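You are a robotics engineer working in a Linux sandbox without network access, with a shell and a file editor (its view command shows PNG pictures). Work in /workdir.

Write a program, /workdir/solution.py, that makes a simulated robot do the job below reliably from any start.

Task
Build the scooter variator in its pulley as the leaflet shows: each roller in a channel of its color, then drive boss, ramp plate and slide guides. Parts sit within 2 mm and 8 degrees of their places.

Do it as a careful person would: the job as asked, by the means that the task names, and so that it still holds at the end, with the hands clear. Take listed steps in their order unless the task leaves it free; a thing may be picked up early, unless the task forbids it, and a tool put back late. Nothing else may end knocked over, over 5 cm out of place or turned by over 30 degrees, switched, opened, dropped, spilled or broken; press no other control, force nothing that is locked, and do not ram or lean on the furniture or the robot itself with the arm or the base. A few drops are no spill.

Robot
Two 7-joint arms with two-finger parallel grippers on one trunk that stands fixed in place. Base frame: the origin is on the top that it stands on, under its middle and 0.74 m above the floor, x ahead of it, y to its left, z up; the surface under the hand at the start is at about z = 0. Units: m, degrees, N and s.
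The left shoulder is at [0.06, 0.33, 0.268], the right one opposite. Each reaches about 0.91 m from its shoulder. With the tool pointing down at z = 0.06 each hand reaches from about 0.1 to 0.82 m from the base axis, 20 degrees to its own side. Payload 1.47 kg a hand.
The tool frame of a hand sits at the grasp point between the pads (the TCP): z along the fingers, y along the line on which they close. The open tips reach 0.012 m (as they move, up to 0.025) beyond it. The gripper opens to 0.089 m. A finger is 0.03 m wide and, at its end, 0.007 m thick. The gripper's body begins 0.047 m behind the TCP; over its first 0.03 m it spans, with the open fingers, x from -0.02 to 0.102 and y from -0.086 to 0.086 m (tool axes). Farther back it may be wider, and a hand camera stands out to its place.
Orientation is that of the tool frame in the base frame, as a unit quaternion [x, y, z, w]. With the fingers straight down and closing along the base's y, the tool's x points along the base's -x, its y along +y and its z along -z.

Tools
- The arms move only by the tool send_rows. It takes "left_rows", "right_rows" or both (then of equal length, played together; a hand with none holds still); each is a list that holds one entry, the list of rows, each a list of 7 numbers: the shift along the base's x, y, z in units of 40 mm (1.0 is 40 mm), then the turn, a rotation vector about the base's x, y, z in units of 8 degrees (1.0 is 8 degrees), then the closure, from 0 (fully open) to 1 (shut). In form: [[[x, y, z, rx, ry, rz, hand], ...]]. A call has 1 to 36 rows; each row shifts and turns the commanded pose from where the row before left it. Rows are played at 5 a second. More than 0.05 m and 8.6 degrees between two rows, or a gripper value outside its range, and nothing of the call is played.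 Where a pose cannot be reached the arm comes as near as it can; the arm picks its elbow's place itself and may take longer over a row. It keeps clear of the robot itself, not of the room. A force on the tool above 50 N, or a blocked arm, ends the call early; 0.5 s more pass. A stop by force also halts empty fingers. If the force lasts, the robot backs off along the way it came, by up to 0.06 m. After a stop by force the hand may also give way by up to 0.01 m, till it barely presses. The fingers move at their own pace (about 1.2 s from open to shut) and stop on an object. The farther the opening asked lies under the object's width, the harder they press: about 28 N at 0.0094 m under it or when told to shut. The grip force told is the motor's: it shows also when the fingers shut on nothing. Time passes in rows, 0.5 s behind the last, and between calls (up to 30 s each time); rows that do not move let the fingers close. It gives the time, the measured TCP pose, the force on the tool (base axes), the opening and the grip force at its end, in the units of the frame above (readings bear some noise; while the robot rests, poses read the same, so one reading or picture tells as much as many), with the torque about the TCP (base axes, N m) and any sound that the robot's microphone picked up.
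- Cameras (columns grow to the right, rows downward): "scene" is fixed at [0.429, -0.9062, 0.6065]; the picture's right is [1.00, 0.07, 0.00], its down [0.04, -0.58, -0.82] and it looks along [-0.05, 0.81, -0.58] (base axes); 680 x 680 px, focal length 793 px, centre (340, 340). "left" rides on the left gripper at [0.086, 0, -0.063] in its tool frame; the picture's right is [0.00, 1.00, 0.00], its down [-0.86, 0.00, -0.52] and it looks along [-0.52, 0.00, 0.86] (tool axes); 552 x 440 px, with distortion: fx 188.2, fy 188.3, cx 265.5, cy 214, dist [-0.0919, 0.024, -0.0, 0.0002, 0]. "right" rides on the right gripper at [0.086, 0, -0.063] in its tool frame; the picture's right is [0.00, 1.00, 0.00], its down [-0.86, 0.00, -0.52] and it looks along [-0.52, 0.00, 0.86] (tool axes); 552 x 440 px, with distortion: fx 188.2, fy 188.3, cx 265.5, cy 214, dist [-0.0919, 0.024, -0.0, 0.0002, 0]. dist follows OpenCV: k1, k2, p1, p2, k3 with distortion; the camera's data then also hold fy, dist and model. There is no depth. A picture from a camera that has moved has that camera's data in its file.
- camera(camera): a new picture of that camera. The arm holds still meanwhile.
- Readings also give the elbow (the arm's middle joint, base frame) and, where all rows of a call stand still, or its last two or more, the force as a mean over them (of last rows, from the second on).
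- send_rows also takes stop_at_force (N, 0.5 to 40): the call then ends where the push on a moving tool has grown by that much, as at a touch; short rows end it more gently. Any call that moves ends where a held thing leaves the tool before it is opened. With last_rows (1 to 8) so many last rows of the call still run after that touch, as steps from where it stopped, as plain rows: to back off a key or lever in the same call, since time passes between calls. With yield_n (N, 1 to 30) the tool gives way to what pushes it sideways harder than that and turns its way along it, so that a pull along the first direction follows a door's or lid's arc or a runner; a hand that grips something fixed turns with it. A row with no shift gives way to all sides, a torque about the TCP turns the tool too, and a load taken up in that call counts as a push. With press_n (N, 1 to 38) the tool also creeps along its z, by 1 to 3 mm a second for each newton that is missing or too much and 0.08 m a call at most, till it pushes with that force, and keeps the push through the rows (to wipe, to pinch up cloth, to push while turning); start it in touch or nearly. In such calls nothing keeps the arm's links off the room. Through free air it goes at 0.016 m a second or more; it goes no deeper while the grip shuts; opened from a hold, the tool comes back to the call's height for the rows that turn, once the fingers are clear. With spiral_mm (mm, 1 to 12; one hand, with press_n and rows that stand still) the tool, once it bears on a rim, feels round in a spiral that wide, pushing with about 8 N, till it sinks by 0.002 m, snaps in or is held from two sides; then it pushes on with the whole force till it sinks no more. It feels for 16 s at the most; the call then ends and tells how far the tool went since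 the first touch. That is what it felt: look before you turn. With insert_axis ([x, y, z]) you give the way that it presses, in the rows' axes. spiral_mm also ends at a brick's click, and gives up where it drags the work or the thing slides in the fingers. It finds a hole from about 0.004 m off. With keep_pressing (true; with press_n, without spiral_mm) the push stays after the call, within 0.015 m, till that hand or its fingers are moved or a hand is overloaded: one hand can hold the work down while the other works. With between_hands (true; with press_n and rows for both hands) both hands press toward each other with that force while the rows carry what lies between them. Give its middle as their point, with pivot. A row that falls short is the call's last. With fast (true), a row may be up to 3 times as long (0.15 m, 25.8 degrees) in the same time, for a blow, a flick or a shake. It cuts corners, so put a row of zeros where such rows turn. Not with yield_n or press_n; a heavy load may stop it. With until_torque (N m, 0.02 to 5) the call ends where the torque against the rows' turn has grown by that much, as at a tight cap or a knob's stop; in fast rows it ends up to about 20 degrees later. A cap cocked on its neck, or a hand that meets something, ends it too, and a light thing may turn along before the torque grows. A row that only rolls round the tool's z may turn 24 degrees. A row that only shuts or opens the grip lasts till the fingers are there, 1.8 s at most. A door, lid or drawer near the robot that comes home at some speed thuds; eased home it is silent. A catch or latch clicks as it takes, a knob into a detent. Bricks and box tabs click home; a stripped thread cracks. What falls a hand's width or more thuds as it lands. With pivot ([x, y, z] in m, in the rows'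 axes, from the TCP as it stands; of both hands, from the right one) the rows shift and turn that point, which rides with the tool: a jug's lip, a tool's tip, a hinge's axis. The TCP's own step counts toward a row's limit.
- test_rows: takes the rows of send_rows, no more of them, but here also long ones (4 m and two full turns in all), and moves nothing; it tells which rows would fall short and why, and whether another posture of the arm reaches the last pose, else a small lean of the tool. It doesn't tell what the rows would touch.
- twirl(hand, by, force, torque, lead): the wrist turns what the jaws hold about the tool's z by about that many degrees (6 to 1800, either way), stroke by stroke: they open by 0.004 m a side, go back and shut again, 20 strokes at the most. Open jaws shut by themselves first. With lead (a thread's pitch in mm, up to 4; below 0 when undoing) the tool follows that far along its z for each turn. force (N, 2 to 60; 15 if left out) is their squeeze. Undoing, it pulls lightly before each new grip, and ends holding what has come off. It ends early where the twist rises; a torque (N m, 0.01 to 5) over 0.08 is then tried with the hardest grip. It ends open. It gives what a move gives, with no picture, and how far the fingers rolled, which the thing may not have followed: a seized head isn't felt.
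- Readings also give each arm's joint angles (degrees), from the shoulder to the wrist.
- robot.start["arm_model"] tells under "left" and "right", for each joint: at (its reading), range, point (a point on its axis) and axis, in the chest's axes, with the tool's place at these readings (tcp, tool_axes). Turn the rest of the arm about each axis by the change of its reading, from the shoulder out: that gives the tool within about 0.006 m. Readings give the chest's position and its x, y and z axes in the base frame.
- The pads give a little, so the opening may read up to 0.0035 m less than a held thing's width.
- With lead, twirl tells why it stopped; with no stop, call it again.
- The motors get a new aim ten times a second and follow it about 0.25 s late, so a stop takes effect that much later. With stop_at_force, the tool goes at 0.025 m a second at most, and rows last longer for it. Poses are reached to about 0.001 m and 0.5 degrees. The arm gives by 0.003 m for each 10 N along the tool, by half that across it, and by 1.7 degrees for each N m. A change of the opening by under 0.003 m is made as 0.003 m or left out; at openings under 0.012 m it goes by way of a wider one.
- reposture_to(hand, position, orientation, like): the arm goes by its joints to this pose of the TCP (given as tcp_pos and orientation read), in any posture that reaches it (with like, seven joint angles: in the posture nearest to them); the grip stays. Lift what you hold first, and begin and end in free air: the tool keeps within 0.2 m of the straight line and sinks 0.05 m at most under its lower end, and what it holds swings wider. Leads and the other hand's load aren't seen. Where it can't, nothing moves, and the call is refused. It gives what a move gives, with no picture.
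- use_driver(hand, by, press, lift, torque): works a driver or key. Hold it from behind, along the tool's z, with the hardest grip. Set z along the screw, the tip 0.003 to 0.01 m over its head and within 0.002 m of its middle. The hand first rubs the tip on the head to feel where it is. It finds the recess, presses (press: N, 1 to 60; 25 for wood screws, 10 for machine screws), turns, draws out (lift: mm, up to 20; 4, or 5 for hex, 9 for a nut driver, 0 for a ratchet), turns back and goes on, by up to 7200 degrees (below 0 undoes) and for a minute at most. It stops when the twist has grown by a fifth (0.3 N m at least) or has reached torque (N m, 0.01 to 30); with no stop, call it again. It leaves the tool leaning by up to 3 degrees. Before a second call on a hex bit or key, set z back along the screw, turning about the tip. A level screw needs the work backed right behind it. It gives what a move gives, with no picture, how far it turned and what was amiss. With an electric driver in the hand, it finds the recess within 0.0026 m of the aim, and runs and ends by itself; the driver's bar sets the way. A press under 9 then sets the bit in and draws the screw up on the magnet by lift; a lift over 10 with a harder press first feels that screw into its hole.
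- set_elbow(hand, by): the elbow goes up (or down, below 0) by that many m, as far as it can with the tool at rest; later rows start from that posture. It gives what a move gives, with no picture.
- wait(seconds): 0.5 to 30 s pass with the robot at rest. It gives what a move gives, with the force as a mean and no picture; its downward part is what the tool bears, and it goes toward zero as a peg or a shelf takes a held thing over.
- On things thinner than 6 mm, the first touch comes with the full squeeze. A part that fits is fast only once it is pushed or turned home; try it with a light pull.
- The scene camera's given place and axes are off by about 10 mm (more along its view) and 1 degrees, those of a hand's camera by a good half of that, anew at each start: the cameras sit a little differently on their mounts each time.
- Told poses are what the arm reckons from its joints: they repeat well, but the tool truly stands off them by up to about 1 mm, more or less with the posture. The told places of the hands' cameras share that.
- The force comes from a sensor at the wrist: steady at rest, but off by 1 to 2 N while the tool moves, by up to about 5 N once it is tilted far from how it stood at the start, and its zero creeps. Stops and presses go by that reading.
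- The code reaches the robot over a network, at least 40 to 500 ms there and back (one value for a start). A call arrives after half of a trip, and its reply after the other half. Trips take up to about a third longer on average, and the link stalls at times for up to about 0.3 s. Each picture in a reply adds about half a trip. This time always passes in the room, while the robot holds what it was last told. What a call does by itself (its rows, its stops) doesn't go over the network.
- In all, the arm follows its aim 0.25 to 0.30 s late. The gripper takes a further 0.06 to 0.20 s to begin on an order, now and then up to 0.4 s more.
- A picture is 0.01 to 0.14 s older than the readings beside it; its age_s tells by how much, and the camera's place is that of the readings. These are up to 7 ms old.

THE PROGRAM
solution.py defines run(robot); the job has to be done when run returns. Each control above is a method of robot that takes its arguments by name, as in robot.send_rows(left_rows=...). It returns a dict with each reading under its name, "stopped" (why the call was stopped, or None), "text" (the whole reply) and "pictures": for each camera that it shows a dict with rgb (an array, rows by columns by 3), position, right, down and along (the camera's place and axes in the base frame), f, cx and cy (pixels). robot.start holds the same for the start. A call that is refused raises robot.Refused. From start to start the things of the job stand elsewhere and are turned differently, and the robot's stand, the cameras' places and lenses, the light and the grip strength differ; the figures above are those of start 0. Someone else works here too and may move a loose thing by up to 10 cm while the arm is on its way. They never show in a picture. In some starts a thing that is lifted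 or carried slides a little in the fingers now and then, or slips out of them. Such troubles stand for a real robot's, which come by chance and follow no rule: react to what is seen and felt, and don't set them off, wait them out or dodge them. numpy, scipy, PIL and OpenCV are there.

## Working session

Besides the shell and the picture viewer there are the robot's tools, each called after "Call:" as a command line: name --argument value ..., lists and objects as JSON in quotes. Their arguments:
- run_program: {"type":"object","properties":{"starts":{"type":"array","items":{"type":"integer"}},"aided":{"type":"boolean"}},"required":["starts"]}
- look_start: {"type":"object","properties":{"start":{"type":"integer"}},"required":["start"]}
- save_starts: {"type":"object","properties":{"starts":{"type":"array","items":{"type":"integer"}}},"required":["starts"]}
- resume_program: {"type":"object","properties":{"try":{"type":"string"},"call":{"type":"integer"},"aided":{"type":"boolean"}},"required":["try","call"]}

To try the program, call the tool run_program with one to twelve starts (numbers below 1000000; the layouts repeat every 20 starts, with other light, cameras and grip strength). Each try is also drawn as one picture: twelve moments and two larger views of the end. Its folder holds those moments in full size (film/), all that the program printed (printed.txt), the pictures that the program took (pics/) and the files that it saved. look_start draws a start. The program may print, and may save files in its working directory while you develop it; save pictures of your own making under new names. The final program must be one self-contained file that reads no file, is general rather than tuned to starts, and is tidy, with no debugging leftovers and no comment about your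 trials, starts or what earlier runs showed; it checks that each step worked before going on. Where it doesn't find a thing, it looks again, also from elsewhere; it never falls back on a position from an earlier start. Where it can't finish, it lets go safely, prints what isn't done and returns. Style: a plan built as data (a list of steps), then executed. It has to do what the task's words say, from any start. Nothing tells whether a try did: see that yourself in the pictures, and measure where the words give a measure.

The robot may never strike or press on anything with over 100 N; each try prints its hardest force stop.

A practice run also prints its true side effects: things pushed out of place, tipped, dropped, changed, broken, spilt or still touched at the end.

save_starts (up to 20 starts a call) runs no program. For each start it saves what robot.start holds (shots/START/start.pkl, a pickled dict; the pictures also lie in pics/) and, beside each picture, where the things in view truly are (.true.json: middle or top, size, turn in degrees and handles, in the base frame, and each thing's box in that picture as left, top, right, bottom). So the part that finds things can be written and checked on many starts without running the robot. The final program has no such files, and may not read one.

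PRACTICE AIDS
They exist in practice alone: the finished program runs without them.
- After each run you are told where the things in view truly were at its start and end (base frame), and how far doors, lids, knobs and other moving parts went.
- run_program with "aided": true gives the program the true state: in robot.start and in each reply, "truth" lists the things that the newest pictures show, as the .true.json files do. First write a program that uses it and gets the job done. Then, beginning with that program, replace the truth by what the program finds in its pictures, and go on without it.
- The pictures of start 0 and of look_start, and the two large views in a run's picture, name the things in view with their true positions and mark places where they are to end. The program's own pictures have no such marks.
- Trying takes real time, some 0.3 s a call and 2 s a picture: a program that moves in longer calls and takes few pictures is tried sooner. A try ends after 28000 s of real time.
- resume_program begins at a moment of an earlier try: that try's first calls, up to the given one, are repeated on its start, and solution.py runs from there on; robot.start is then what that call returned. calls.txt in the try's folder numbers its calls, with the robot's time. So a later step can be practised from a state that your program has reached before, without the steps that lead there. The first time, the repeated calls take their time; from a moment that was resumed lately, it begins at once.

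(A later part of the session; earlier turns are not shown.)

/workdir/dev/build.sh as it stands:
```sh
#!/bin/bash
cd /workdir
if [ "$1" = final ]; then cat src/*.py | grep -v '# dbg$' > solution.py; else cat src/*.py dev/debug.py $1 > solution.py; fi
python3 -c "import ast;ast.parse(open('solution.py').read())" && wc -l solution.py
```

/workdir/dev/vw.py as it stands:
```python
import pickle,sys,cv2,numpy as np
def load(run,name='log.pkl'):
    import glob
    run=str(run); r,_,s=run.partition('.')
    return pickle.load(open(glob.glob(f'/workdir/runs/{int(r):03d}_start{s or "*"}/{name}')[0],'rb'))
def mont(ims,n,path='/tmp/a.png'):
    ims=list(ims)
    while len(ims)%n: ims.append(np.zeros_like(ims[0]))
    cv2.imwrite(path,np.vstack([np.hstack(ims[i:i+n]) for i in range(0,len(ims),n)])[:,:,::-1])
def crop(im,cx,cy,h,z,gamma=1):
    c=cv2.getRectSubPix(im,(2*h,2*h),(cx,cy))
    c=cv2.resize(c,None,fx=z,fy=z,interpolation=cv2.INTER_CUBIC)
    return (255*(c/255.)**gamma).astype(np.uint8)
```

```bash
cd /workdir && sed -n 420,700p src/60_shop.py
```

```text
        by_feel = part.astray or (kind is PLATE and not direct)
        if by_feel:
            hand.feel_to(raised(pose, -0.0015), 3)
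        elif hand.feel_to(raised(pose, 0.004), 5) or hand.move(pose, step=0.002, rest=2):
            raise Failed(f"the fingers met something beside the {kind.name}")
        hand.set_opening(0.0)
        print("    gripped", hand.opening, ((hand.pose - pose)[:3] * 1000).round(1), hand.force)  # dbg
        if not grasp.took(hand.opening, direct):
            hand.set_opening(grasp.opening)
            raise Failed(f"the fingers missed the {kind.name}")
        self.parts.remove(part)
        hand.load = load_of(kind, hand.tool, where)
        if hand.feel_to(raised(hand.pose, 0.015), 15) if by_feel else hand.move(hand.aloft(hand.pose)):
            self.let_go(hand, 0.006)
            raise Failed(f"the {kind.name} is caught")

    def shove(self, hand, part):
        """Pushes a roller that is wedged beside the hub out along the walls, where the fingers can get round it."""
        offset = part.position - [*self.pulley[:2], 0]
        heading = self.pulley[2] + 60 * round((bearing(offset) - self.pulley[2]) / 60)
        start, end = polar([0.009, 0.027], heading, HUB_Z + finger_reach(0.0)) + [*self.pulley[:2], 0]
        poses = sorted((np.r_[start, heading + side, 0] for side in (-90, 90)), key=lambda pose: -self.ease(hand, pose))
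        pose = poses[self.travel(hand, [[raised(pose, 0.03), pose] for pose in poses])]
        hand.set_opening(0.0)
        hand.feel_to(pose, 3)
        hand.feel_to(np.r_[end[:2], hand.pose[2] + 0.0005, pose[3:]], 8)
        print("    shoved", ((hand.pose[:3] - end) * 1000).round(1), hand.force)  # dbg

    def set_down(self, hand, step):
        """Puts the load on a free place of the mat, as upright as the hand can turn it."""
        load = hand.load
        free = CELL * cv2.distanceTransform(self.bare.astype(np.uint8), cv2.DIST_L2, 5)[::3, ::3]
        places = CELLS[::3, ::3][free > load.kind.radius + 0.03]
        places = places[self.room.gap(places + 0.005 * UP, self.posts()) > 0.004]
        seat = self.seats(step)[0][None, :3, 3] + 0.03 * UP
        taker = max(self.hands, key=lambda taker: self.roominess(taker, seat)[0] - self.misses[step, taker]
                    + 0.5 * (taker is hand))
        roominess = 2 * self.roominess(taker, places + 0.025 * UP) + self.roominess(hand, places + 0.025 * UP)
        crowding = (0.16 - norm(places[:, :2] - self.pulley[:2])).clip(0)
        cost = 3 * norm(places[:, :2] - hand.pose[:2]) - roominess + 10 * crowding
        index, yaw, lean = lattice(np.argsort(cost)[:25], np.arange(0, 360, 30), np.arange(-42, 55, 6)).T
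        poses = np.column_stack([places[index.astype(int)], yaw, lean])
        axes, balls = tool_axes(poses), hand_balls(hand.opening + 0.012)
        part_low = (load.points @ axes[:, 2].T).min(0)
        hand_low = (balls[:, :3] @ axes[:, 2].T - balls[:, 3:]).min(0)
        poses[:, :3] -= axes @ load.points.mean(0) * [1, 1, 0] + np.minimum(part_low, hand_low)[:, None] * UP
        ease = np.minimum(self.ease(hand, poses), self.gaps(raised(poses, 0.016), balls, self.posts()) / 0.015)
        crosswise = abs(np.sin(np.radians(bearing(axes @ load.where[:3, 0]) - bearing(poses[:, :3] - taker.shoulder))))
        merit = ease + crosswise - cost[index.astype(int)] - tilt_of(load.kind, axes[:, 2] @ load.where[:3, 2]) / 10 \
            - 200 * (part_low - hand_low).clip(0) - abs(lean) / 100 - abs(hand.roll(poses) - hand.roll(hand.pose)) / 400
        poses = [poses[i] for i in np.argsort(-merit) if ease[i] > 0]
        pose = poses[self.travel(hand, [[hand.aloft(pose), pose] for pose in poses[:60]])]
        hand.move(raised(pose, 0.022))
        hand.feel_to(raised(pose, -0.008), 4)
        print("    set down", pose.round(3), ((hand.pose - pose)[:3] * 1000).round(1))  # dbg
        self.parts.append(Part(load.kind, carry(hand.tool, load.points).mean(0), 0.0))
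        self.let_go(hand, 0.012)

    def let_go(self, hand, spare):
        hand.load = None
        hand.set_opening(hand.opening + spare)
        hand.move(hand.aloft(hand.pose), step=0.012)
        hand.set_opening(FULL_OPENING)

    # ------------------------------------------------------------ seating

    def lower(self, hand, step, turned, height, aside=0.0):
        """Feels the load down from that height above its seat; returns whether it got there."""
        seat, pose = SEATS[step.kind.shape], self.endings(hand, step, hand.load, hand.pose)[0][turned]
        pose[:3] += aside * tool_axes(pose)[:, 1]
        if hand.pose[2] > pose[2] + height:
            hand.home_in(raised(pose, height))
        else:
            hand.move(raised(pose, height), step=0.01, rest=2)
        for _ in range(3):
            if not hand.feel_to(pose, seat.force) or hand.pose[2] - pose[2] < seat.leeway:
                break
            print("    stopped", round((hand.pose[2] - pose[2]) * 1000, 1), hand.force)  # dbg
        print("    down", ((hand.pose - pose) * [1000, 1000, 1000, 1, 1]).round(1), hand.force)  # dbg
        return hand.pose[2] - pose[2] < seat.leeway

    def seat_straight(self, hand, step, turned):
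        """Lowers a roller or the boss; where it meets an edge, again a little to either side."""
        for aside in (0, MM, -MM):
            self.see_pulley(hand.look(), False)
            if self.lower(hand, step, turned, SEATS[step.kind.shape].entry, aside):
                return True
        return False

    def seat_plate(self, hand, step, turned):
        """Lowers the plate, and does so again till its notches are seen to be round the fins."""
        down = False
        for leeway in (0, 0.7, 0.7, 1.4, 1.4):
            view, held = hand.look(), hand.tool @ hand.load.where
            self.see_pulley(view, True)
            plate, agreeing = fit_plate(view, held)
            plate = held if agreeing < 20 else frame(plate[:3, :3], held[:3, 3]) if down else plate
            twist = wrap(bearing(plate[:3, 0]) - self.pulley[2] - FINS[0], 120)
            print("    plate", agreeing, round(twist, 2), ((plate - held)[:3, 3] * 1000).round(1), (plate[2, 3] * 1000).round(1))  # dbg
            if down and abs(twist) < leeway:
                return True
            hand.load.where = np.linalg.inv(hand.tool) @ plate
            down = self.lower(hand, step, turned, 0.005 if down else SEATS["plate"].entry)
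        return False

    def seat_guide(self, hand, step, _):
        """Slips the guide over its fin, shifts it to the plate's notch, and slides it home."""
        view = hand.look()
        self.see_pulley(view, True)
        plate, agreeing = fit_plate(view, self.seats(Step(PLATE))[0])
        aside = np.clip(notch_offsets(self.pulley, plate)[step.angle][1], -MM, MM) * (agreeing >= 15)
        print("    notch", agreeing, round(aside * 1000, 2))  # dbg
        seat, place = SEATS["guide"], self.seats(step)[0]

        def at(outward, sideways, height):
            return hand.load.pose_for(place @ frame(origin=(outward, sideways, height)))

        def offset():
            return carry(np.linalg.inv(place) @ hand.tool, hand.load.where[:3, 3])

        hand.home_in(at(-1.5 * MM, 0, seat.entry))
        for inward, sideways in ((0.4 * MM, aside), (MM, 1.5 * aside), (0.4 * MM, aside - MM), (0.4 * MM, aside + MM)):
            blocked = hand.feel_to(at(-1.5 * MM, sideways / 2, 8 * MM), seat.force) and offset()[2] > 10 * MM
            print("      on fin", blocked, (offset() * 1000).round(1), (hand.force @ place[:3, :3]).round(1))  # dbg
            if not blocked:
                hand.feel_to(at(3 * MM, sideways, 7.5 * MM), 2.5)
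                outward = offset()[0] - inward
                print("      against", (offset() * 1000).round(1), (hand.force @ place[:3, :3]).round(1))  # dbg
                blocked = hand.feel_to(at(outward, sideways, 3.5 * MM), seat.force)
                print("      foot in", blocked, (offset() * 1000).round(1), (hand.force @ place[:3, :3]).round(1))  # dbg
                if not blocked:
                    hand.feel_to(at(outward - 0.5 * MM, 0, 0), seat.force)
                    print("      home", (offset() * 1000).round(1), (hand.force @ place[:3, :3]).round(1))  # dbg
                    if offset()[2] < seat.leeway:
                        return True
            print("      slide True, again")  # dbg
            hand.move(raised(hand.pose, seat.entry - offset()[2]), at(-1.5 * MM, 0, seat.entry), step=0.004, rest=2)
        return False

    def seat(self, hand, step):
        poses, merit = self.endings(hand, step, hand.load, hand.pose)
        order = [i for i in np.argsort(-merit) if np.isfinite(merit[i])]
        gate = None if step.kind in (BOSS, PLATE) else (self.pulley[:2], 0.11)
        try:
            turned = order[self.travel(hand, [[hand.aloft(poses[i]), poses[i]] for i in order], gate)]
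        except NoWay:
            self.misses[step, hand] += 1
            raise
        method = {PLATE: self.seat_plate, GUIDE: self.seat_guide}.get(step.kind, self.seat_straight)
        if not method(hand, step, turned):
            raise Failed(f"the {step.kind.name} does not go in")
        self.done.add(step)
        self.let_go(hand, 0.0032 if step.kind.shape == "roller" else 0.008)

    # ------------------------------------------------------------ the steps

    def clear_away(self, step, part):
        """Takes a part that lies astray on the pulley back to the mat, or moves it to where that can be done."""
        self.touched = True
        hand = max(self.hands, key=lambda hand: self.roominess(hand, part.position[None] + 0.03 * UP)[0]
                   + (hand is self.hand) - 0.6 * part.refused.count((hand.side, False)) - hand.setbacks)
        part.refused.append((hand.side, False))
        self.take_over(hand)
        if part.where is None:
            self.examine(hand, part)
        radius = norm(part.position[:2] - self.pulley[:2])
        wedged = radius < 0.034 and 20 < tilt_of(part.kind, part.where[2, 2]) < 70
        if part.kind.shape == "roller" and (wedged or (radius < 0.038 and len(part.refused) % 3 == 0)):
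            return self.shove(hand, part)
        self.pick(hand, step, part, False, None)
        self.set_down(hand, step)

    def attempt(self, step):
        """One try at a step: a part is taken, and either seated or set down for a better grasp."""
        if not any(hand.calibrated for hand in self.hands):
            self.take_over(min(self.hands, key=lambda hand: hand.setbacks + norm(hand.shoulder[:2] - self.pulley[:2])))
        strays = [part for part in self.parts if part.astray and part.kind is step.kind]
        if strays:
            return self.clear_away(step, min(strays, key=lambda part: len(part.refused)))
        choice = self.choose(step, self.promising(step.kind))
        if not choice:
            self.search(step.kind)
            choice = self.choose(step, [part for part in self.parts if part.kind is step.kind])
        if not choice:
            self.touched = True
            raise Failed(f"no {step.kind.name} is in reach")
        part, hand, direct = choice
        part.refused.append((hand.side, direct))
        self.take_over(hand)
        from_above = self.examine(hand, part)
        part.refused.pop()
        choice = self.choose(step, [part])
        if not choice:
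            part.refused.append((hand.side, direct))
            raise Failed(f"the {step.kind.name} cannot be grasped")
        if choice[1] is hand:
            part.refused.append((hand.side, choice[2]))
            self.pick(hand, step, part, choice[2], from_above)
            self.touched = choice[2]
            self.seat(hand, step) if choice[2] else self.set_down(hand, step)

    def free_hand(self, step):
        """Empties the working hand, lifts it clear, and looks what has become of its part."""
        hand, place = self.hand, self.hand.pose[:3]
        with suppress(Failed):
            hand.move(hand.aloft(hand.pose), step=0.01)
            if hand.load:
                self.set_down(hand, step)
        self.withdraw()
        hand.set_opening(FULL_OPENING)
        with suppress(NoWay):
            self.note(self.look_at(hand, place, [0.03], height=0.16))

    def settle(self, step):
        """Follows every try, so that the next starts with an empty hand and the work checked."""
        if self.hand and self.hand.closure > 0:
            self.touched = True
            self.free_hand(step)
        for hand in [self.hand, self.hand, self.other(self.hand)] * self.touched:
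            with suppress(Failed):
                self.take_over(hand)
                self.review(step)
                self.touched = False
                return
        if self.touched:
            raise Failed("the work cannot be checked")

    def withdraw(self):
        """Leaves what the hand still holds right below it, and lifts the hand clear."""
        hand = self.hand
        if hand.load:
            hand.load = None
            hand.feel_to(hand.pose * [1, 1, 0, 1, 1], 4)
            self.let_go(hand, 0.012)
        hand.move(hand.aloft(hand.pose, CLEAR_Z), step=0.01)


def execute(shop, plan):
    """Works through the plan, in its order but for parts that are alike, till all is seen to be done."""
    tries = Counter()
    while waiting := [step for step in plan if step not in shop.done]:
        step = min((step for step in waiting if step.kind is waiting[0].kind), key=lambda step: tries[step] // 3)
        if tries[step] >= TRIES_PER_STEP:
            raise Failed(f"the {step} has failed {tries[step]} times")
        tries[step] += 1
        print(step)  # dbg
        try:
            shop.attempt(step)
        except Failed as trouble:
            print(f"{step}: {trouble}")
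        shop.settle(step)


def run(robot):
    shop = Workshop(robot)
    try:
        shop.look_round()
        execute(shop, PLAN)
    except (Failed, robot.Refused) as trouble:
        print("Giving up:", trouble)
    if shop.hand:
        shop.withdraw()
    missing = [str(step) for step in PLAN if step not in shop.done]
    print("Not done: " + ", ".join(missing) if missing else "The variator is built.")
```

```bash
cd /workdir && cat src/40_hand.py; cat src/30_room.py
```

```text
# ---------------------------------------------------------------- moving a hand
# A pose is (x, y, z, yaw, lean): the TCP, the heading in which the camera looks, and the
# tool's turn from upright about the line on which the fingers close.

DOWN = np.diag([-1.0, 1.0, -1.0])
FULL_OPENING, FINGER_HALF_WIDTH, CARRY_Z, CLEAR_Z = 0.089, 0.015, 0.071, 0.12
UPPER_ARM, FOREARM, WRIST_OFFSET, FLANGE = 0.298, 0.351, 0.076, 0.247
HAND_BALLS = np.array([
    (0, 0, -0.07, 0.028), (0, 0.035, -0.07, 0.028), (0, -0.035, -0.07, 0.028),
    (0, 0.02, -0.105, 0.04), (0, -0.02, -0.105, 0.04), (0, 0, -0.15, 0.046), (0, 0, -0.2, 0.048),
    (0, 0, -0.25, 0.052), (0.088, 0, -0.068, 0.024), (0.06, 0, -0.09, 0.014),
    (-0.042, 0.015, -0.09, 0.027), (-0.042, -0.015, -0.09, 0.027)])


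def tool_axes(poses):
    return turn("z", poses[..., 3]) @ DOWN @ turn("y", poses[..., 4])


def tool_frame(pose):
    return frame(tool_axes(pose), pose[:3])


def pose_of(tool):
    yaw = bearing(tool[:3, 1]) - 90
    return np.r_[tool[:3, 3], wrap(yaw), np.degrees(np.arctan2(-tool[:3, 2] @ polar(1, yaw), -tool[2, 2]))]


def raised(pose, by):
    return pose + [0, 0, by, 0, 0]


def alike(pose, other):
    return (abs(wrap(pose - other)) < [0.015, 0.015, 0.015, 45, 10]).all()


def hand_balls(opening):
    """Balls (x, y, z, radius) in the tool frame that together cover the hand."""
    pad, tip = opening / 2, finger_reach(opening)
    finger = [(x, pad + radius, tip - back, radius)
              for radius, back, count in ((0.0005, 0.0005, 2), (0.0035, 0.0035, 6), (0.0045, 0.011, 5),
                                          (0.007, 0.019, 3), (0.008, 0.032, 2))
              for x in np.linspace(-1, 1, count) * (FINGER_HALF_WIDTH - radius)]
    finger.append((0, pad + 0.018, tip - 0.055, 0.017))
    return np.vstack([HAND_BALLS, finger, np.multiply(finger, [1, -1, 1, 1])])


def ball_centres(poses, balls):
    return poses[..., None, :3] + balls[:, :3] @ np.swapaxes(tool_axes(poses), -1, -2)


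def in_steps(poses, step, degrees):
    """The way through the poses, from the first on, in steps no longer than these."""
    result = []
    for start, end in zip(poses, poses[1:]):
        change = np.r_[end[:3] - start[:3], wrap(end[3:] - start[3:])]
        count = int(np.ceil(max(norm(change[:3]) / step, norm(change[3:]) / degrees, 1)))
        result.append(start + change * np.arange(1, count + 1)[:, None] / count)
    return np.vstack(result)


def arc(centre, start, end, past_back, least, most=np.inf):
    """Points from start to end that wind round the centre, within these radii between the ends."""
    offsets = np.array([start, end]) - centre
    first, sweep = bearing(offsets[0]), bearing(offsets[1]) - bearing(offsets[0])
    sweep -= past_back * np.copysign(360, sweep)
    share = np.linspace(0, 1, max(5, int(abs(sweep) / 25) + 2))
    radii = norm(offsets[0]) * (1 - share) + norm(offsets[1]) * share
    radii[1:-1] = radii[1:-1].clip(least, most)
    return centre + polar(radii, first + sweep * share)[:, :2]


class Hand:
    def __init__(self, robot, side):
        self.robot, self.side, self.shoulder = robot, side, SHOULDERS[side]
        self.mount, self.calibrated = np.zeros(6), False
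        self.setbacks = 0       # how often it has failed to take over the work
        self.closure = 0.0
        self.load = None        # the Load between the fingers
        self.read(robot.start)

    def read(self, reply):
        orientation = Rotation.from_quat(reply[f"{self.side}_orientation"])
        self.tool = frame(orientation.as_matrix(), reply[f"{self.side}_tcp_pos"])
        self.pose = pose_of(self.tool)
        self.opening, self.joints = reply[f"{self.side}_gripper_width"], reply[f"{self.side}_joint angles"]
        self.force = np.array(reply[f"{self.side}_wrist_force"])  # dbg
        if self.load and (self.opening < 0.006 or "left the tool" in (reply["stopped"] or "")):
            name, self.load = self.load.kind.name, None
            raise Dropped(f"the {name} slipped out of the fingers")

    def view_in(self, reply):
        return View(reply["pictures"][self.side], self.mount, self.tool, self.opening)

    def look(self):
        return self.view_in(self.robot.camera(camera=self.side))

    def rows(self, poses):
        axes = Rotation.from_matrix(np.concatenate([[self.tool[:3, :3]], tool_axes(poses)]))
        shifts = np.diff(np.vstack([self.pose[:3], poses[:, :3]]), axis=0) / 0.04
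        turns = (axes[1:] * axes[:-1].inv()).as_rotvec(degrees=True) / 8
        return np.column_stack([shifts, turns, np.full(len(poses), self.closure)]).tolist()

    def send(self, rows, **options):
        """Plays the rows; returns why the robot stopped early, if it did."""
        for first in range(0, len(rows), 36):
            reply = self.robot.send_rows(**{f"{self.side}_rows": [rows[first:first + 36]]}, **options)
            self.read(reply)
            if reply["stopped"]:
                return reply["stopped"]

    def still(self, count):
        return [[0.0] * 6 + [self.closure]] * count

    def move(self, *poses, step=0.035, rest=1, **options):
        step = step if self.load is None else min(step, 0.02)
        return self.send(self.rows(in_steps([self.pose, *poses], step, 8)) + self.still(rest), **options)

    def follow(self, way):
        """Goes along a way through free air, in legs if the hand is empty; returns whether it arrived."""
        poses = in_steps([self.pose, *way], 0.035, 8)
        for leg in [way] if self.load else np.array_split(poses, np.ceil(len(poses) / 10)):
            if self.move(*leg):
                return False
            if abs(self.joints[2]) > 15 and not self.load and self.lowest(self.pose) > CARRY_Z + 0.012:
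                self.raise_elbow()
        return norm(self.pose[:3] - way[-1, :3]) < 0.008

    def raise_elbow(self):
        """Brings the elbow, which strays aside as the arm moves, back over the line to the wrist."""
        posture = np.multiply(self.joints, [1, 1, 0, 1, 0, 1, 1]) + self.joints[2] * np.eye(7)[0]
        orientation = Rotation.from_matrix(self.tool[:3, :3]).as_quat()
        with suppress(self.robot.Refused):
            self.read(self.robot.reposture_to(hand=self.side, position=self.pose[:3].tolist(),
                                              orientation=orientation.tolist(), like=posture.tolist()))

    def feel_to(self, pose, force):
        """Moves slowly to the pose; returns whether a touch stopped it."""
        return bool(self.move(pose, step=0.003, rest=0, stop_at_force=force))

    def home_in(self, pose):
        """Comes down on the pose in stages, each making up for what the last one missed."""
        for height in (0.006, 0.003, 0.0):
            self.move(raised(pose, height), step=0.015, rest=2)

    def set_opening(self, opening):
        self.closure = float(np.clip(1 - opening / FULL_OPENING, 0, 1))
        self.send(self.still(1))

    def reaches(self, poses):
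        rows = self.rows(np.array(poses))
        return "every row is in reach" in self.robot.test_rows(**{f"{self.side}_rows": [rows]})["text"].lower()

    def roll(self, poses):
        """The wrist's last joint, roughly: 0 has the camera on the side away from the shoulder."""
        return wrap(poses[..., 3] - bearing(poses[..., :3] - self.shoulder) - 180)

    def winding(self):
        """The present roll; near half a turn, only the joint tells which way round it goes."""
        joint = self.joints[6] * np.sign(self.shoulder[1])
        return joint + wrap(self.roll(self.pose) - joint)

    def wrist(self, poses):
        """With the elbow up: the wrist's place from the shoulder, and the shoulder's from the tool's axis."""
        along = tool_axes(poses)[..., 2]
        inward = self.shoulder - (poses[..., :3] - FLANGE * along)
        aside = inward - (inward * along).sum(-1, keepdims=True) * along
        return WRIST_OFFSET * aside / norm(aside)[..., None] - inward, aside

    def elbow(self, poses):
        wrist, _ = self.wrist(poses)
        stretch = norm(wrist)
        opening = np.arccos(np.clip((UPPER_ARM ** 2 + stretch ** 2 - FOREARM ** 2) / (2 * UPPER_ARM * stretch), -1, 1))
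        rise = np.arcsin(wrist[..., 2] / stretch) + opening
        return self.shoulder + polar(UPPER_ARM * np.cos(rise), bearing(wrist), UPPER_ARM * np.sin(rise))

    def slack(self, poses):
        """How far the poses are from the arm's limits: below 0 is out of reach, 1 is easy."""
        (wrist, aside), axes = self.wrist(poses), tool_axes(poses)
        roll = np.degrees(np.arccos(np.clip(-(axes[..., 0] * aside).sum(-1) / norm(aside), -1, 1)))
        forearm, tool = (np.degrees(np.arctan2(-way[..., 2], (way * polar(1, bearing(wrist))).sum(-1)))
                         for way in (self.shoulder + wrist - self.elbow(poses), axes[..., 2]))
        bend = wrap(tool - forearm)     # a wrist that gets straight flips over
        return np.minimum.reduce([(norm(wrist) - 0.135) / 0.04, (0.642 - norm(wrist)) / 0.04, (156 - roll) / 40,
                                  (norm(aside) - 0.12) / 0.04, (bend - 22) / 12, np.ones_like(roll)])

    def balls(self):
        balls = hand_balls(FULL_OPENING * (1 - self.closure) if self.load is None else self.opening)
        return balls if self.load is None else np.vstack([balls, self.load.balls()])

    def lowest(self, pose):
        balls = self.balls()
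        return (ball_centres(pose, balls)[:, 2] - balls[:, 3]).min()

    def aloft(self, pose, z=CARRY_Z):
        """The pose, raised till all of the hand and its load is above z."""
        return raised(pose, max(0.0, z - self.lowest(pose)))

    def ways(self, start, goal, gate=None):
        """Ways that lead up, across and down to the goal: round the shoulder, or straight.

        With a gate (centre, radius), the first ones stay outside that circle for as long as they can."""
        for height in (CARRY_Z, 0.15, 0.29):
            ends = np.array([self.aloft(start, height), self.aloft(goal, height)])
            wide, close, tight = (arc(self.shoulder[:2], *ends[:, :2], False, *radii)
                                  for radii in ((0.23, np.inf), (0.23, 0.28), (0.17, 0.17)))
            tracks = [wide, np.linspace(*ends[:, :2], 5), close] + [tight] * (height > 0.2)
            if gate and height == CARRY_Z:
                centre, radius = gate
                entry = centre + polar(radius, bearing(goal[:2] - centre))[:2]
                rounds = [arc(centre, start[:2], entry, past_back, radius) for past_back in (False, True)]
                tracks = [np.vstack([track, goal[:2]]) for track in sorted(rounds, key=len)] + tracks
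            ends[:, 3] = self.roll(ends)
            for track in tracks:
                lengths = np.r_[0, np.cumsum(norm(np.diff(track, axis=0)) + 1e-6)]
                way = ends[0] + (ends[1] - ends[0]) * lengths[:, None] / lengths[-1]
                way[:, :2] = track
                way[:, 3] += bearing(way[:, :3] - self.shoulder) + 180
                yield np.vstack([way, goal])


# ---------------------------------------------------------------- the room

LEAFLET_HALF_WIDTH, LEAFLET_HALF_DEPTH, LEAFLET_HEIGHT, LEAFLET_LEAN = 0.21, 0.0965, 0.265, 0.60


def leaflet_face(across, heights):
    across, z = lattice(across, heights).T
    return np.column_stack([across, z * LEAFLET_LEAN - LEAFLET_HALF_DEPTH, z])


def find_leaflet(views):
    """The leaflet's spot (x, y, yaw) and how well it fits."""
    def pattern(gap):
        across, heights = span(0.2, 0.04), np.linspace(0.03, 0.23, 4)
        inner, outer = LEAFLET_HALF_WIDTH - gap, LEAFLET_HALF_WIDTH + gap
        front = leaflet_face(across, [0]) - [0, gap, 0]
        return [(leaflet_face(across, [gap]), "paper", 1), (front, "mat", 1),
                (leaflet_face([-inner, inner], heights), "paper", 1),
                (leaflet_face([-outer, outer], heights), "paper", -1),
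                (leaflet_face(across[::2], [LEAFLET_HEIGHT - gap]), "paper", 0.5),
                (leaflet_face(across[::2], [LEAFLET_HEIGHT + gap]), "paper", -0.5)]

    spots = lattice(np.arange(0.3, 0.85, 0.025), span(0.6, 0.025), np.arange(-180, 1, 7.5))
    spot, score = best_match(views, pattern(0.02), spots)
    for gap, step in ((0.012, 0.008), (0.007, 0.003)):
        near = lattice(span(4 * step, step), span(4 * step, step), span(800 * step, 200 * step))
        spot, score = best_match(views, pattern(gap), spot + near)
    return spot, score


def mat_points(view):
    """Points on the outline of the bare mat, as far as the view shows it clearly."""
    mat = cv2.morphologyEx((view.looks["mat"] > 0.5).astype(np.uint8), cv2.MORPH_OPEN, np.ones((9, 9)))
    count, labels, stats, _ = cv2.connectedComponentsWithStats(mat)
    if count < 2:
        return np.zeros((0, 2))
    rows, columns = np.nonzero((labels == 1 + stats[1:, cv2.CC_STAT_AREA].argmax())[::3, ::3])
    points = view.at_height(np.column_stack([columns, rows]) * 3, 0.0)
    return points[norm(points - view.position) < 2.6 * view.position[2], :2]


SHOULDERS = {"left": np.array([0.06, 0.33, 0.268]), "right": np.array([0.06, -0.33, 0.268])}
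ROBOT_POSTS = np.array([(0.0, 0.0, 0.05, 0.12), *((*shoulder[:2], *size) for shoulder in SHOULDERS.values()
                                                  for size in ((0.062, 0.33), (0.072, 0.015)))])
CLUTTER_DEPTH, CLUTTER_HEIGHT, LEAFLET_MARGIN = 0.17, 0.21, 0.015


def post_gap(points, posts):
    """How far each point is from the nearest of these upright cylinders (x, y, radius, top)."""
    beside = norm(points[..., None, :2] - posts[:, :2]) - posts[:, 2]
    return np.maximum(beside, points[..., 2:] - posts[:, 3]).min(-1)


class Room:
    """What the hands keep clear of. Behind the leaflet, all beyond the mat seen so far is wall."""

    def __init__(self, leaflet):
        self.from_leaflet = frame(turn("z", leaflet[2]), [*leaflet[:2], 0])
        self.backward = polar(1, leaflet[2] + 90 + span(9, 3))
        feet = carry(self.from_leaflet, lattice([-LEAFLET_HALF_WIDTH, LEAFLET_HALF_WIDTH], [LEAFLET_HALF_DEPTH], [0]))
        self.depths = (feet @ self.backward.T).max(0)

    def note_mat(self, view):
        self.depths = np.maximum(self.depths, (mat_points(view) @ self.backward[:, :2].T).max(0, initial=-1))

    def wall_gap(self, points):
        return (self.depths - points @ self.backward.T).min(-1)

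    def leaflet_gap(self, points):
        across, back, z = np.moveaxis(carry(np.linalg.inv(self.from_leaflet), points), -1, 0)
        face = (z * LEAFLET_LEAN - LEAFLET_HALF_DEPTH - back) / np.hypot(1, LEAFLET_LEAN)
        gaps = np.stack([abs(across) - LEAFLET_HALF_WIDTH, face, z - LEAFLET_HEIGHT], -1)
        return np.where(gaps.max(-1) > 0, norm(gaps.clip(0)), gaps.max(-1))

    def gap(self, points, posts=(), leaflet_margin=LEAFLET_MARGIN):
        """The room to spare round each point."""
        wall, z = self.wall_gap(points), points[..., 2]
        return np.minimum.reduce([z, wall - 0.03, np.maximum(wall - CLUTTER_DEPTH, z - CLUTTER_HEIGHT),
                                  self.leaflet_gap(points) - leaflet_margin,
                                  post_gap(points, np.array([*ROBOT_POSTS, *posts]))])

    def holds(self, view, point):
        """Whether what shows at this point lies on the mat, rather than being the leaflet or the robot."""
        sight = np.linspace(view.position, view.at_height(view.project(point), 0.01), 40)
        return min(self.leaflet_gap(sight).min(), post_gap(sight, ROBOT_POSTS).min(), self.wall_gap(point) - 0.1) > 0
```

```bash
cd /workdir && tail -120 runs/061_start123/trace.txt | cut -c1-220; cat dev/res.sh; cat dev/ld.py
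```

```text
    [unreach] right [ 0.055  0.15   0.28  60.     0.   ] 5 right hand would fall short: row 2, 3, 4, 5 (row 2: the arm would meet the other arm; short by 0.046 m and 41.0 degrees; another posture of the arm reaches the l
    [unreach] right [-0.045  0.15   0.28  60.     0.   ] 5 right hand would fall short: row 2, 3, 4, 5 (row 2: the arm would meet the other arm; short by 0.07 m and 42.0 degrees; another posture of the arm reaches the la
    [pic 100 search]
    [pic 101 search]
    [pic 102 search]
    choices [(-9.1, [0.22, 0.34], 'left', False), (-10.7, [0.22, 0.34], 'right', False)]
    [pic 103 examine]
    [pic 104 examine]
    hypotheses [(0, 0.214), (0, 0.221), (0, 0.261), (1, 0.067), (2, 0.162), (2, 0.162), (2, 0.161), (2, 0.162), (2, 0.208), (2, 0.217), (2, 0.166)]
    hovers [0.6, 0.5, 0.7, 2.0, -5.3, -5.4, -5.4, -5.5, -3.3, -3.1, -5.5]
    tilted 5.3 0.067
    examined [218.9 343.6   9.4] 0.5 [218.4 343.7   9.5] 0.0 up [0. 0. 1.] 0.067
    choices [(-8.0, [0.22, 0.34], 'left', False), (-10.8, [0.22, 0.34], 'right', False)]
    [pic 105 pick]
    again [-0.2 -0.1 -2. ] 0.038 grasp [240. -22.] 0.02 0.034
yellow roller at 300 degrees: the fingers met something beside the yellow roller
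    [pic 106 free_hand]
    [pic 107 review]
    pulley [-0.84  0.31 -0.04 -0.47] 124.0
yellow roller at 300 degrees
    [state at call 745, cpu 72]
    choices []
    [pic 108 search]
    [pic 109 search]
    [pic 110 search]
    [pic 111 search]
    [pic 112 search]
    [pic 113 search]
    [pic 114 search]
    [pic 115 search]
    [pic 116 search]
    [unreach] right [ 0.054  0.151  0.28  60.     0.   ] 5 right hand would fall short: row 2, 3, 4, 5 (row 2: the arm would meet the other arm; short by 0.047 m and 42.0 degrees; another posture of the arm reaches the l
    [unreach] right [-0.046  0.151  0.28  60.     0.   ] 5 right hand would fall short: row 2, 3, 4, 5 (row 2: the arm would meet the other arm; short by 0.071 m and 43.0 degrees; another posture of the arm reaches the l
    [pic 117 search]
    [pic 118 search]
    [pic 119 search]
    choices [(-10.1, [0.22, 0.34], 'right', False), (-11.7, [0.22, 0.34], 'left', False)]
    [pic 120 examine]
    [unreach] right [  0.234   0.356   0.102 220.      0.   ] 5 right hand would fall short: row 4, 5 (row 4: the arm would meet the other arm; short by 0.009 m and 11.0 degrees; no clear posture reaches the last pose fr
    [pic 121 examine]
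    hypotheses [(0, 0.24), (0, 0.255), (0, 0.275), (1, 0.13), (2, 0.174), (2, 0.177), (2, 0.177), (2, 0.175), (2, 0.183), (2, 0.181), (2, 0.177)]
    hovers [0.0, -0.3, -1.6, -1.4, -3.1, -1.2, -1.2, -2.8, -2.6, -3.3, -1.6]
    tilted 7.6 0.1
    examined [218.9 343.1   8.6] 0.1 [218.5 343.3   6.1] 0.0 up [0. 0. 1.] 0.13
    choices [(-10.5, [0.22, 0.34], 'right', False), (-12.1, [0.22, 0.34], 'left', False)]
    [unreach] right [  0.228   0.338   0.028 330.     50.   ] 6 right hand would fall short: row 1, 2, 3, 4, 5, 6 (row 1: the arm would meet the other arm; short by 0.214 m and 44.0 degrees; another posture of the arm re
    [unreach] right [  0.223   0.341   0.03  330.     36.   ] 6 right hand would fall short: row 1, 2, 3, 4, 5, 6 (row 1: the arm would meet the other arm; short by 0.214 m and 43.0 degrees; another posture of the arm re
    [unreach] right [  0.218   0.343   0.031 330.     24.   ] 6 right hand would fall short: row 1, 2, 3, 4, 5, 6 (row 1: the arm would meet the other arm; short by 0.214 m and 43.0 degrees; another posture of the arm re
    [unreach] right [  0.214   0.346   0.03  330.     12.   ] 6 right hand would fall short: row 1, 2, 3, 4, 5, 6 (row 1: the arm would meet the other arm; short by 0.461 m and 83.0 degrees; another posture of the arm re
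    [pic 122 pick]
    again [-0.  -0.1 -0.4] 0.408 grasp [120. -22.] 0.02 0.034
yellow roller at 300 degrees: the fingers met something beside the yellow roller
    [unreach] right [  0.251   0.325   0.16  340.      0.   ] 5 right hand would fall short: row 4, 5 (row 4: the arm would meet the other arm; short by 0.103 m and 28.0 degrees; no clear posture reaches the last pose fr
    [unreach] right [  0.246   0.316   0.22  320.      0.   ] 5 right hand would fall short: row 4, 5 (row 4: the arm would meet the other arm; short by 0.115 m and 29.0 degrees; no clear posture reaches the last pose fr
    [unreach] right [  0.251   0.325   0.16  340.      0.   ] 5 right hand would fall short: row 4, 5 (row 4: the arm would meet the other arm; short by 0.103 m and 28.0 degrees; no clear posture reaches the last pose fr
    [unreach] right [  0.251   0.325   0.16  340.      0.   ] 5 right hand would fall short: row 4, 5 (row 4: the arm would meet the other arm; short by 0.107 m and 29.0 degrees; no clear posture reaches the last pose fr
    [unreach] right [  0.246   0.316   0.22  320.      0.   ] 5 right hand would fall short: row 4, 5 (row 4: the arm would meet the other arm; short by 0.115 m and 29.0 degrees; no clear posture reaches the last pose fr
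    [unreach] right [  0.246   0.316   0.22  320.      0.   ] 5 right hand would fall short: row 4, 5 (row 4: the arm would meet the other arm; short by 0.115 m and 29.0 degrees; no clear posture reaches the last pose fr
    [pic 123 review]
    pulley [ 0.66 -0.18  0.05  0.63] 113.0
yellow roller at 300 degrees
    [state at call 868, cpu 78]
    choices []
    [pic 124 search]
    [pic 125 search]
    [pic 126 search]
    [unreach] right [ 0.055  0.151  0.28  60.     0.   ] 5 right hand would fall short: row 2, 3, 4, 5 (row 2: the arm would meet the other arm; short by 0.049 m and 44.0 degrees; another posture of the arm reaches the l
    [unreach] right [-0.045  0.151  0.28  60.     0.   ] 5 right hand would fall short: row 2, 3, 4, 5 (row 2: the arm would meet the other arm; short by 0.072 m and 44.0 degrees; another posture of the arm reaches the l
    [pic 127 search]
    [pic 128 search]
    [pic 129 search]
    [pic 130 search]
    [pic 131 search]
    [pic 132 search]
    [pic 133 search]
    [pic 134 search]
    [pic 135 search]
    choices [(-1.2, [0.28, -0.02], 'left', True), (-1.9, [0.28, -0.02], 'right', True), (-5.3, [0.28, -0.02], 'left', False)]
    [pic 136 examine]
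    [pic 137 examine]
    hypotheses [(0, 0.783), (0, 0.679), (0, 0.713), (2, 0.35), (2, 0.306), (2, 0.296), (2, 0.438), (2, 0.298), (2, 0.455), (2, 0.445), (2, 0.443)]
    hovers [-0.7, -1.4, 0.1, -0.6, -1.5, -4.0, -1.1, -3.6, 0.3, 0.6, -0.7]
    tilted 15.7 0.219
    examined [294.4 -35.4  24.6] 5.1 [293.3 -35.9  10.9] -9.9 up [ 0.   -0.71  0.71] 0.306
    choices []
yellow roller at 300 degrees: the yellow roller cannot be grasped
yellow roller at 300 degrees
    [state at call 957, cpu 83]
    choices []
    [pic 138 search]
    [pic 139 search]
    [pic 140 search]
    [pic 141 search]
    [pic 142 search]
    [pic 143 search]
    [pic 144 search]
    [pic 145 search]
    [pic 146 search]
    [unreach] right [ 0.055  0.151  0.28  60.     0.   ] 5 right hand would fall short: row 2, 3, 4, 5 (row 2: the arm would meet the other arm; short by 0.049 m and 44.0 degrees; another posture of the arm reaches the l
    [unreach] right [-0.045  0.151  0.28  60.     0.   ] 5 right hand would fall short: row 2, 3, 4, 5 (row 2: the arm would meet the other arm; short by 0.073 m and 44.0 degrees; another posture of the arm reaches the l
    [pic 147 search]
    [pic 148 search]
    [pic 149 search]
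    choices [(-12.1, [0.22, 0.34], 'left', False), (-13.0, [0.22, 0.34], 'right', False)]
    [pic 150 examine]
    [pic 151 examine]
    hypotheses [(0, 0.193), (0, 0.193), (0, 0.233), (1, 0.062), (2, 0.142), (2, 0.143), (2, 0.184), (2, 0.14), (2, 0.181), (2, 0.183), (2, 0.141)]
    hovers [0.6, 0.1, 0.2, 2.0, -6.2, -5.3, -5.3, -5.7, -5.0, -5.1, -5.3]
    tilted 3.9 0.062
    examined [218.7 343.7  10.5] 0.2 [218.5 343.8   9.5] 0.0 up [0. 0. 1.] 0.062
    choices [(-11.0, [0.22, 0.34], 'left', False), (-13.2, [0.22, 0.34], 'right', False)]
    [pic 152 pick]
    again [-0.  -0.1  0.8] 0.031 grasp [90. 50.] 0.02 0.034
yellow roller at 300 degrees: the fingers met something beside the yellow roller
    [pic 153 free_hand]
    [pic 154 review]
    pulley [-0.9   0.28 -0.   -0.65] 125.0
Giving up: the yellow roller at 300 degrees has failed 12 times
Not done: yellow roller at 300 degrees, drive boss, ramp plate, slide guide at 30 degrees, slide guide at 150 degrees, slide guide at 270 degrees
[calls 1084]
#!/bin/bash
# res.sh RUN.START CALL [extra.py]
cd /workdir
python3 - "$@" <<'P' > /tmp/res.py
import sys,pickle,glob,base64
sys.path.insert(0,'/workdir/dev')
from vw import load
call=int(sys.argv[2])
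d=load(sys.argv[1],'states.pkl')[call]
print('_BLOB=%r'%base64.b64encode(pickle.dumps(d)))
print('def _look_round(s):\n    _CALLS[0]=%d\n    _restore(s,_BLOB)\n    s.touched=True; s.settle(PLAN[0])\nWorkshop.look_round=_look_round'%call)
if len(sys.argv)>3: print(open(sys.argv[3]).read())
P
dev/build.sh /tmp/res.py
import glob,pickle,json,sys,time
import numpy as np
np.set_printoptions(suppress=True,linewidth=200)
exec(compile(''.join(open(f).read() for f in sorted(glob.glob('/workdir/src/*.py'))),'solution_src','exec'))
sys.path.insert(0,'/workdir/dev')
from vw import *
def truth(i):
    th={}
    for cam in ('scene','left','right'):
        for t in json.load(open(f'/workdir/shots/{i}/pics/000_{cam}.true.json'))['things']: th.setdefault((t['name'],tuple(t['centre'])),t)
    return list(th.values())
def start(i): return pickle.load(open(f'/workdir/shots/{i}/start.pkl','rb'))
def mk(l): return View(l['pic'],l['mount'],l['tool'],l['w'])
def zoom(v,centre,h,z,gamma=.6):
    c=v.project(np.array(centre)); lo=np.round(c).astype(int)-h
    im=cv2.copyMakeBorder(v.picture['rgb'],200,200,200,200,0)[lo[1]+200:lo[1]+200+2*h,lo[0]+200:lo[0]+200+2*h]
    im=(255*(cv2.resize(im,None,fx=z,fy=z,interpolation=cv2.INTER_CUBIC)/255.)**gamma).astype(np.uint8)
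    def line(pts,col=(0,255,255),closed=True):
        cv2.polylines(im,[np.int32(((v.project(np.array(pts))-lo+.5)*z-.5)*16)],closed,col,1,cv2.LINE_AA,4)
    return im,line
def outline(v,shape,where,h=25,z=8,gamma=.55,draw=True):
    im,line=zoom(v,carry(where,corners(shape)).mean(0),h,z,gamma)
    if draw:
        for s in shape: line(carry(where,s.upper)); line(carry(where,s.lower),(255,0,255))
    return im
```

```bash
cd /workdir && cat dev/build.sh; ls dev; grep -n "_restore" -A22 dev/hooks.py 2>/dev/null | head -80
```

```text
#!/bin/bash
cd /workdir
if [ "$1" = final ]; then cat src/*.py | grep -v '# dbg$' > solution.py; else cat src/*.py dev/debug.py $1 > solution.py; fi
python3 -c "import ast;ast.parse(open('solution.py').read())" && wc -l solution.py
build.sh
c1.py
c2.py
c3.py
c4.py
c5.py
cal0.pkl
cast.py
checks.py
debug.py
e1.py
e2.py
e3.py
e4.py
e5.py
elb.py
ev.py
evb.py
evblob.py
evi.py
explib.py
geo.py
kin.py
ld.py
margins.py
moved.py
plan.py
reid.py
res.sh
sh.py
showf.py
stray_fit.py
stub.py
sub.py
swing.py
vw.py
x0.npy
x_drop.py
x_drop2.py
```

```bash
cd /workdir && cat dev/debug.py; cat dev/stub.py; cat dev/vw.py; cat dev/x_drop2.py
```

```text
# ======== development hooks ========
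import pickle, traceback, inspect, base64, time as _time
np.set_printoptions(suppress=True, linewidth=200)
_LOG, _SHOP, _STATES, _CALLS, _LAST = [], [], {}, [0], {}
import builtins as _b
_TRACE = open('trace.txt', 'w')
def print(*a):
    _b.print(*a, file=_TRACE, flush=True)
    t = ' '.join(map(str, a))
    if t.startswith(('The variator', 'Not done', 'CRASH')): _b.print(t[-400:])
class _Robot:
    def __init__(s, r): s._r = r; s.start = r.start; s.Refused = r.Refused
    def __getattr__(s, n):
        f = getattr(s._r, n)
        def g(**k):
            _CALLS[0] += 1; d = f(**k); _LAST['reply'] = d
            if d.get('stopped') and 'as much as was asked' not in d['stopped']: print('    [call %d STOP] %s' % (_CALLS[0], d['stopped'][:200]))
            if 'sound' in d['text'].lower() or 'click' in d['text'].lower(): print('    [sound]', [l for l in d['text'].split('\n') if 'sound' in l.lower() or 'click' in l.lower()])
            return d
        return g
_read = Hand.read
_ELB = []
def _logged_read(self, reply):
    try: _read(self, reply)
    finally:
        e = np.array(reply[self.side + '_elbow']); m = self.elbow(self.pose)
        _ELB.append((_CALLS[0], self.side, self.pose.copy(), e, m, np.array(reply[self.side + '_joint angles'])))
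Hand.read = _logged_read
_look = Hand.look
def _logged_look(self):
    v = _look(self); reply = _LAST['reply']
    tags = [f.function for f in inspect.stack()[1:3]]
    _LOG.append(dict(tag=tags[tags[0] == 'look_at'], side=self.side, pic=v.picture, tool=self.tool, w=self.opening, mount=self.mount.copy(),
                     load=None if self.load is None else (self.load.kind.name, self.load.where.copy()), truth=reply.get('truth'),
                     pulley=None if _SHOP[0].pulley is None else _SHOP[0].pulley.copy(), call=_CALLS[0], done=len(_SHOP[0].done)))
    note = ''
    T = reply.get('truth')
    if T and self.load is not None:
        pts = corners(self.load.kind.solids); mid = carry(self.tool @ self.load.where, (pts.min(0) + pts.max(0)) / 2)
        c = [t for t in T if t['name'] == self.load.kind.name]
        if c:
            t = min(c, key=lambda t: norm(t['centre'] - mid)); e = (t['centre'] - mid) @ self.tool[:3, :3] * 1000
            note += ' held %s tilt %s%s' % (e.round(1), t.get('tilt'), ' SLID' if norm(e) > 2.2 else '')
    if T and _LOG[-1]['tag'] in ('review',):
        P = [t for t in T if t['name'] == 'variator pulley']
        for t in T:
            if P and t['name'] in ('slide guide', 'ramp plate') and t['centre'][2] > 0.04:
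                d = np.subtract(t['centre'], P[0]['centre'])
                note += ' %s r%.1f z%.0f tilt%d yaw%d;' % (t['name'][-5:], norm(d[:2]) * 1e3, t['centre'][2] * 1e3, t['tilt'], wrap(t['yaw'] - P[0]['yaw'] - 30 * (t['name'] == 'slide guide'), 120))
    print('    [pic %d %s]' % (len(_LOG) - 1, _LOG[-1]['tag']) + note)
    return v
Hand.look = _logged_look
_init = Workshop.__init__
def _shop_init(self, robot):
    _SHOP.append(self); _init(self, robot)
Workshop.__init__ = _shop_init
def _reaches(self, poses):
    rows = self.rows(np.array(poses))
    t = self.robot.test_rows(**{f"{self.side}_rows": [rows]})["text"]
    ok = "every row is in reach" in t.lower()
    if not ok: print('    [unreach]', self.side, np.round(poses[-1], 3), len(rows), t[:200])
    return ok
Hand.reaches = _reaches
_attempt = Workshop.attempt
def _saving_attempt(s, step):
    if s.hand is not None:
        _STATES[_CALLS[0]] = dict(pulley=s.pulley.copy(), done=[PLAN.index(d) for d in s.done], room=dict(s.room.__dict__), bare=np.packbits(s.bare),
            parts=[(KINDS.index(p.kind), p.position, p.doubt, p.where, p.astray) for p in s.parts], hand=s.hands.index(s.hand),
            hands=[(h.mount, h.calibrated, h.closure) for h in s.hands])
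    print('    [state at call %d, cpu %.0f]' % (_CALLS[0], _time.process_time()))
    return _attempt(s, step)
Workshop.attempt = _saving_attempt
def _restore(s, blob):
    d = pickle.loads(base64.b64decode(blob))
    s.pulley = d['pulley']; s.done = {PLAN[i] for i in d['done']}; s.room = Room(np.zeros(3)); s.room.__dict__.update(d['room'])
    s.bare = np.unpackbits(d['bare'])[:s.bare.size].reshape(s.bare.shape) > 0
    s.parts = [Part(KINDS[k], *rest) for k, *rest in d['parts']]; s.hand = s.hands[d['hand']]
    for h, (m, c, cl) in zip(s.hands, d['hands']): h.mount, h.calibrated, h.closure = m, c, cl
_run = run
def run(robot):
    try:
        _run(_Robot(robot))
    except Exception:
        print('CRASH', traceback.format_exc())
    finally:
        print('[calls %d]' % _CALLS[0])
        pickle.dump(_ELB, open('elbow.pkl', 'wb')); pickle.dump(_LOG, open('log.pkl', 'wb')); pickle.dump(_STATES, open('states.pkl', 'wb'))
exec(open('/workdir/dev/ld.py').read())
class Stub:
    class Refused(Exception): pass
    def __init__(s,i): s.start=start(i); s.state=dict(s.start); s.n=0
    def send_rows(s,**k):
        for side in HANDS:
            for row in k.get(side+'_rows',[[]])[0]:
                s.state[side+'_tcp_pos']=np.array(s.state[side+'_tcp_pos'])+0.04*np.array(row[:3])
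                s.state[side+'_orientation']=(Rotation.from_rotvec(8*np.array(row[3:6]),degrees=True)*Rotation.from_quat(s.state[side+'_orientation'])).as_quat()
        return dict(s.state,stopped=None)
    def test_rows(s,**k): return dict(text='every row is in reach')
    def camera(s,camera): return s.start
def shop_of(i):
    shop=Workshop(Stub(i)); shop.look_round()
    P=[t for t in truth(i) if t['name']=='variator pulley'][0]
    shop.pulley=np.array([*P['centre'][:2],P['yaw'],0.0])
    # the mat as the calibration views would show it: the wall is 0.48 behind the pulley
    return shop
def restored(run, call, pic=None):
    """A stub workshop in the state at that call; the working hand stands as in that picture."""
    d=load(run,'states.pkl')[call]; s=Workshop(Stub(0))
    s.pulley = d['pulley']; s.done = {PLAN[i] for i in d['done']}; s.room = Room(np.zeros(3)); s.room.__dict__.update(d['room'])
    s.bare = np.unpackbits(d['bare'])[:s.bare.size].reshape(s.bare.shape) > 0
    s.parts = [Part(KINDS[k], *rest) for k, *rest in d['parts']]; s.hand = s.hands[d['hand']]
    for h, (m, c, cl) in zip(s.hands, d['hands']): h.mount, h.calibrated, h.closure = m, c, cl
    if pic is not None:
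        l=load(run)[pic]; h=s.hand=s.hands[HANDS.index(l['side'])]
        s.robot.state[h.side+'_tcp_pos']=l['tool'][:3,3]; s.robot.state[h.side+'_orientation']=Rotation.from_matrix(l['tool'][:3,:3]).as_quat(); h.read(dict(s.robot.state,stopped=None))
    return s
Stub.reposture_to=lambda s,**k: dict(s.state,stopped=None)
import pickle,sys,cv2,numpy as np
def load(run,name='log.pkl'):
    import glob
    run=str(run); r,_,s=run.partition('.')
    return pickle.load(open(glob.glob(f'/workdir/runs/{int(r):03d}_start{s or "*"}/{name}')[0],'rb'))
def mont(ims,n,path='/tmp/a.png'):
    ims=list(ims)
    while len(ims)%n: ims.append(np.zeros_like(ims[0]))
    cv2.imwrite(path,np.vstack([np.hstack(ims[i:i+n]) for i in range(0,len(ims),n)])[:,:,::-1])
def crop(im,cx,cy,h,z,gamma=1):
    c=cv2.getRectSubPix(im,(2*h,2*h),(cx,cy))
    c=cv2.resize(c,None,fx=z,fy=z,interpolation=cv2.INTER_CUBIC)
    return (255*(c/255.)**gamma).astype(np.uint8)
_seat = Workshop.seat
_DROPPED = set()
def _dropping_seat(s, hand, step):
    rng = np.random.default_rng(int(abs(s.pulley[0]) * 1e7) + PLAN.index(step))
    if step in _DROPPED or rng.random() > _ODDS.get(step.kind.shape, 0):
        _DROPPED.add(step)
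        return _seat(s, hand, step)
    _DROPPED.add(step)
    poses, merit = s.endings(hand, step, hand.load, hand.pose)
    order = [i for i in np.argsort(-merit) if np.isfinite(merit[i])]
    if step.kind in (BOSS, PLATE):
        off = polar(rng.uniform(0.0, 0.06), bearing(hand.pose[:2] - s.pulley[:2]))
    else:
        off = s.sector(step)[:3, :3] @ [rng.uniform(0, 0.04), rng.uniform(-0.001, 0.001), 0]
    off = np.r_[off, rng.uniform(-1, 1) * norm(off) * 400, 0]
    s.travel(hand, [[hand.aloft(poses[i] + off)] for i in order])
    print('    TEST DROP?', step, (off[:2] * 1000).round(), (norm(off[:2]) * 1000).round())
    hand.load = None
    hand.set_opening(hand.opening + 0.01)
    hand.move(raised(hand.pose, 0.05), rest=5)
    hand.look()
    for t in _LOG[-1]['truth']:
        d = carry(np.linalg.inv(pulley_frame(s.pulley)), t['centre'])
        if t['name'] == step.kind.name and norm(d[:2]) < 0.2: print('    LANDED? r %.0f a %.0f z %.0f tilt %s yaw %.0f' % (norm(d[:2]) * 1e3, bearing(d), d[2] * 1e3, t['tilt'], wrap(t['yaw'] - s.pulley[2])))
    raise Dropped('test drop')
Workshop.seat = _dropping_seat
TRIES_PER_STEP = 6
```

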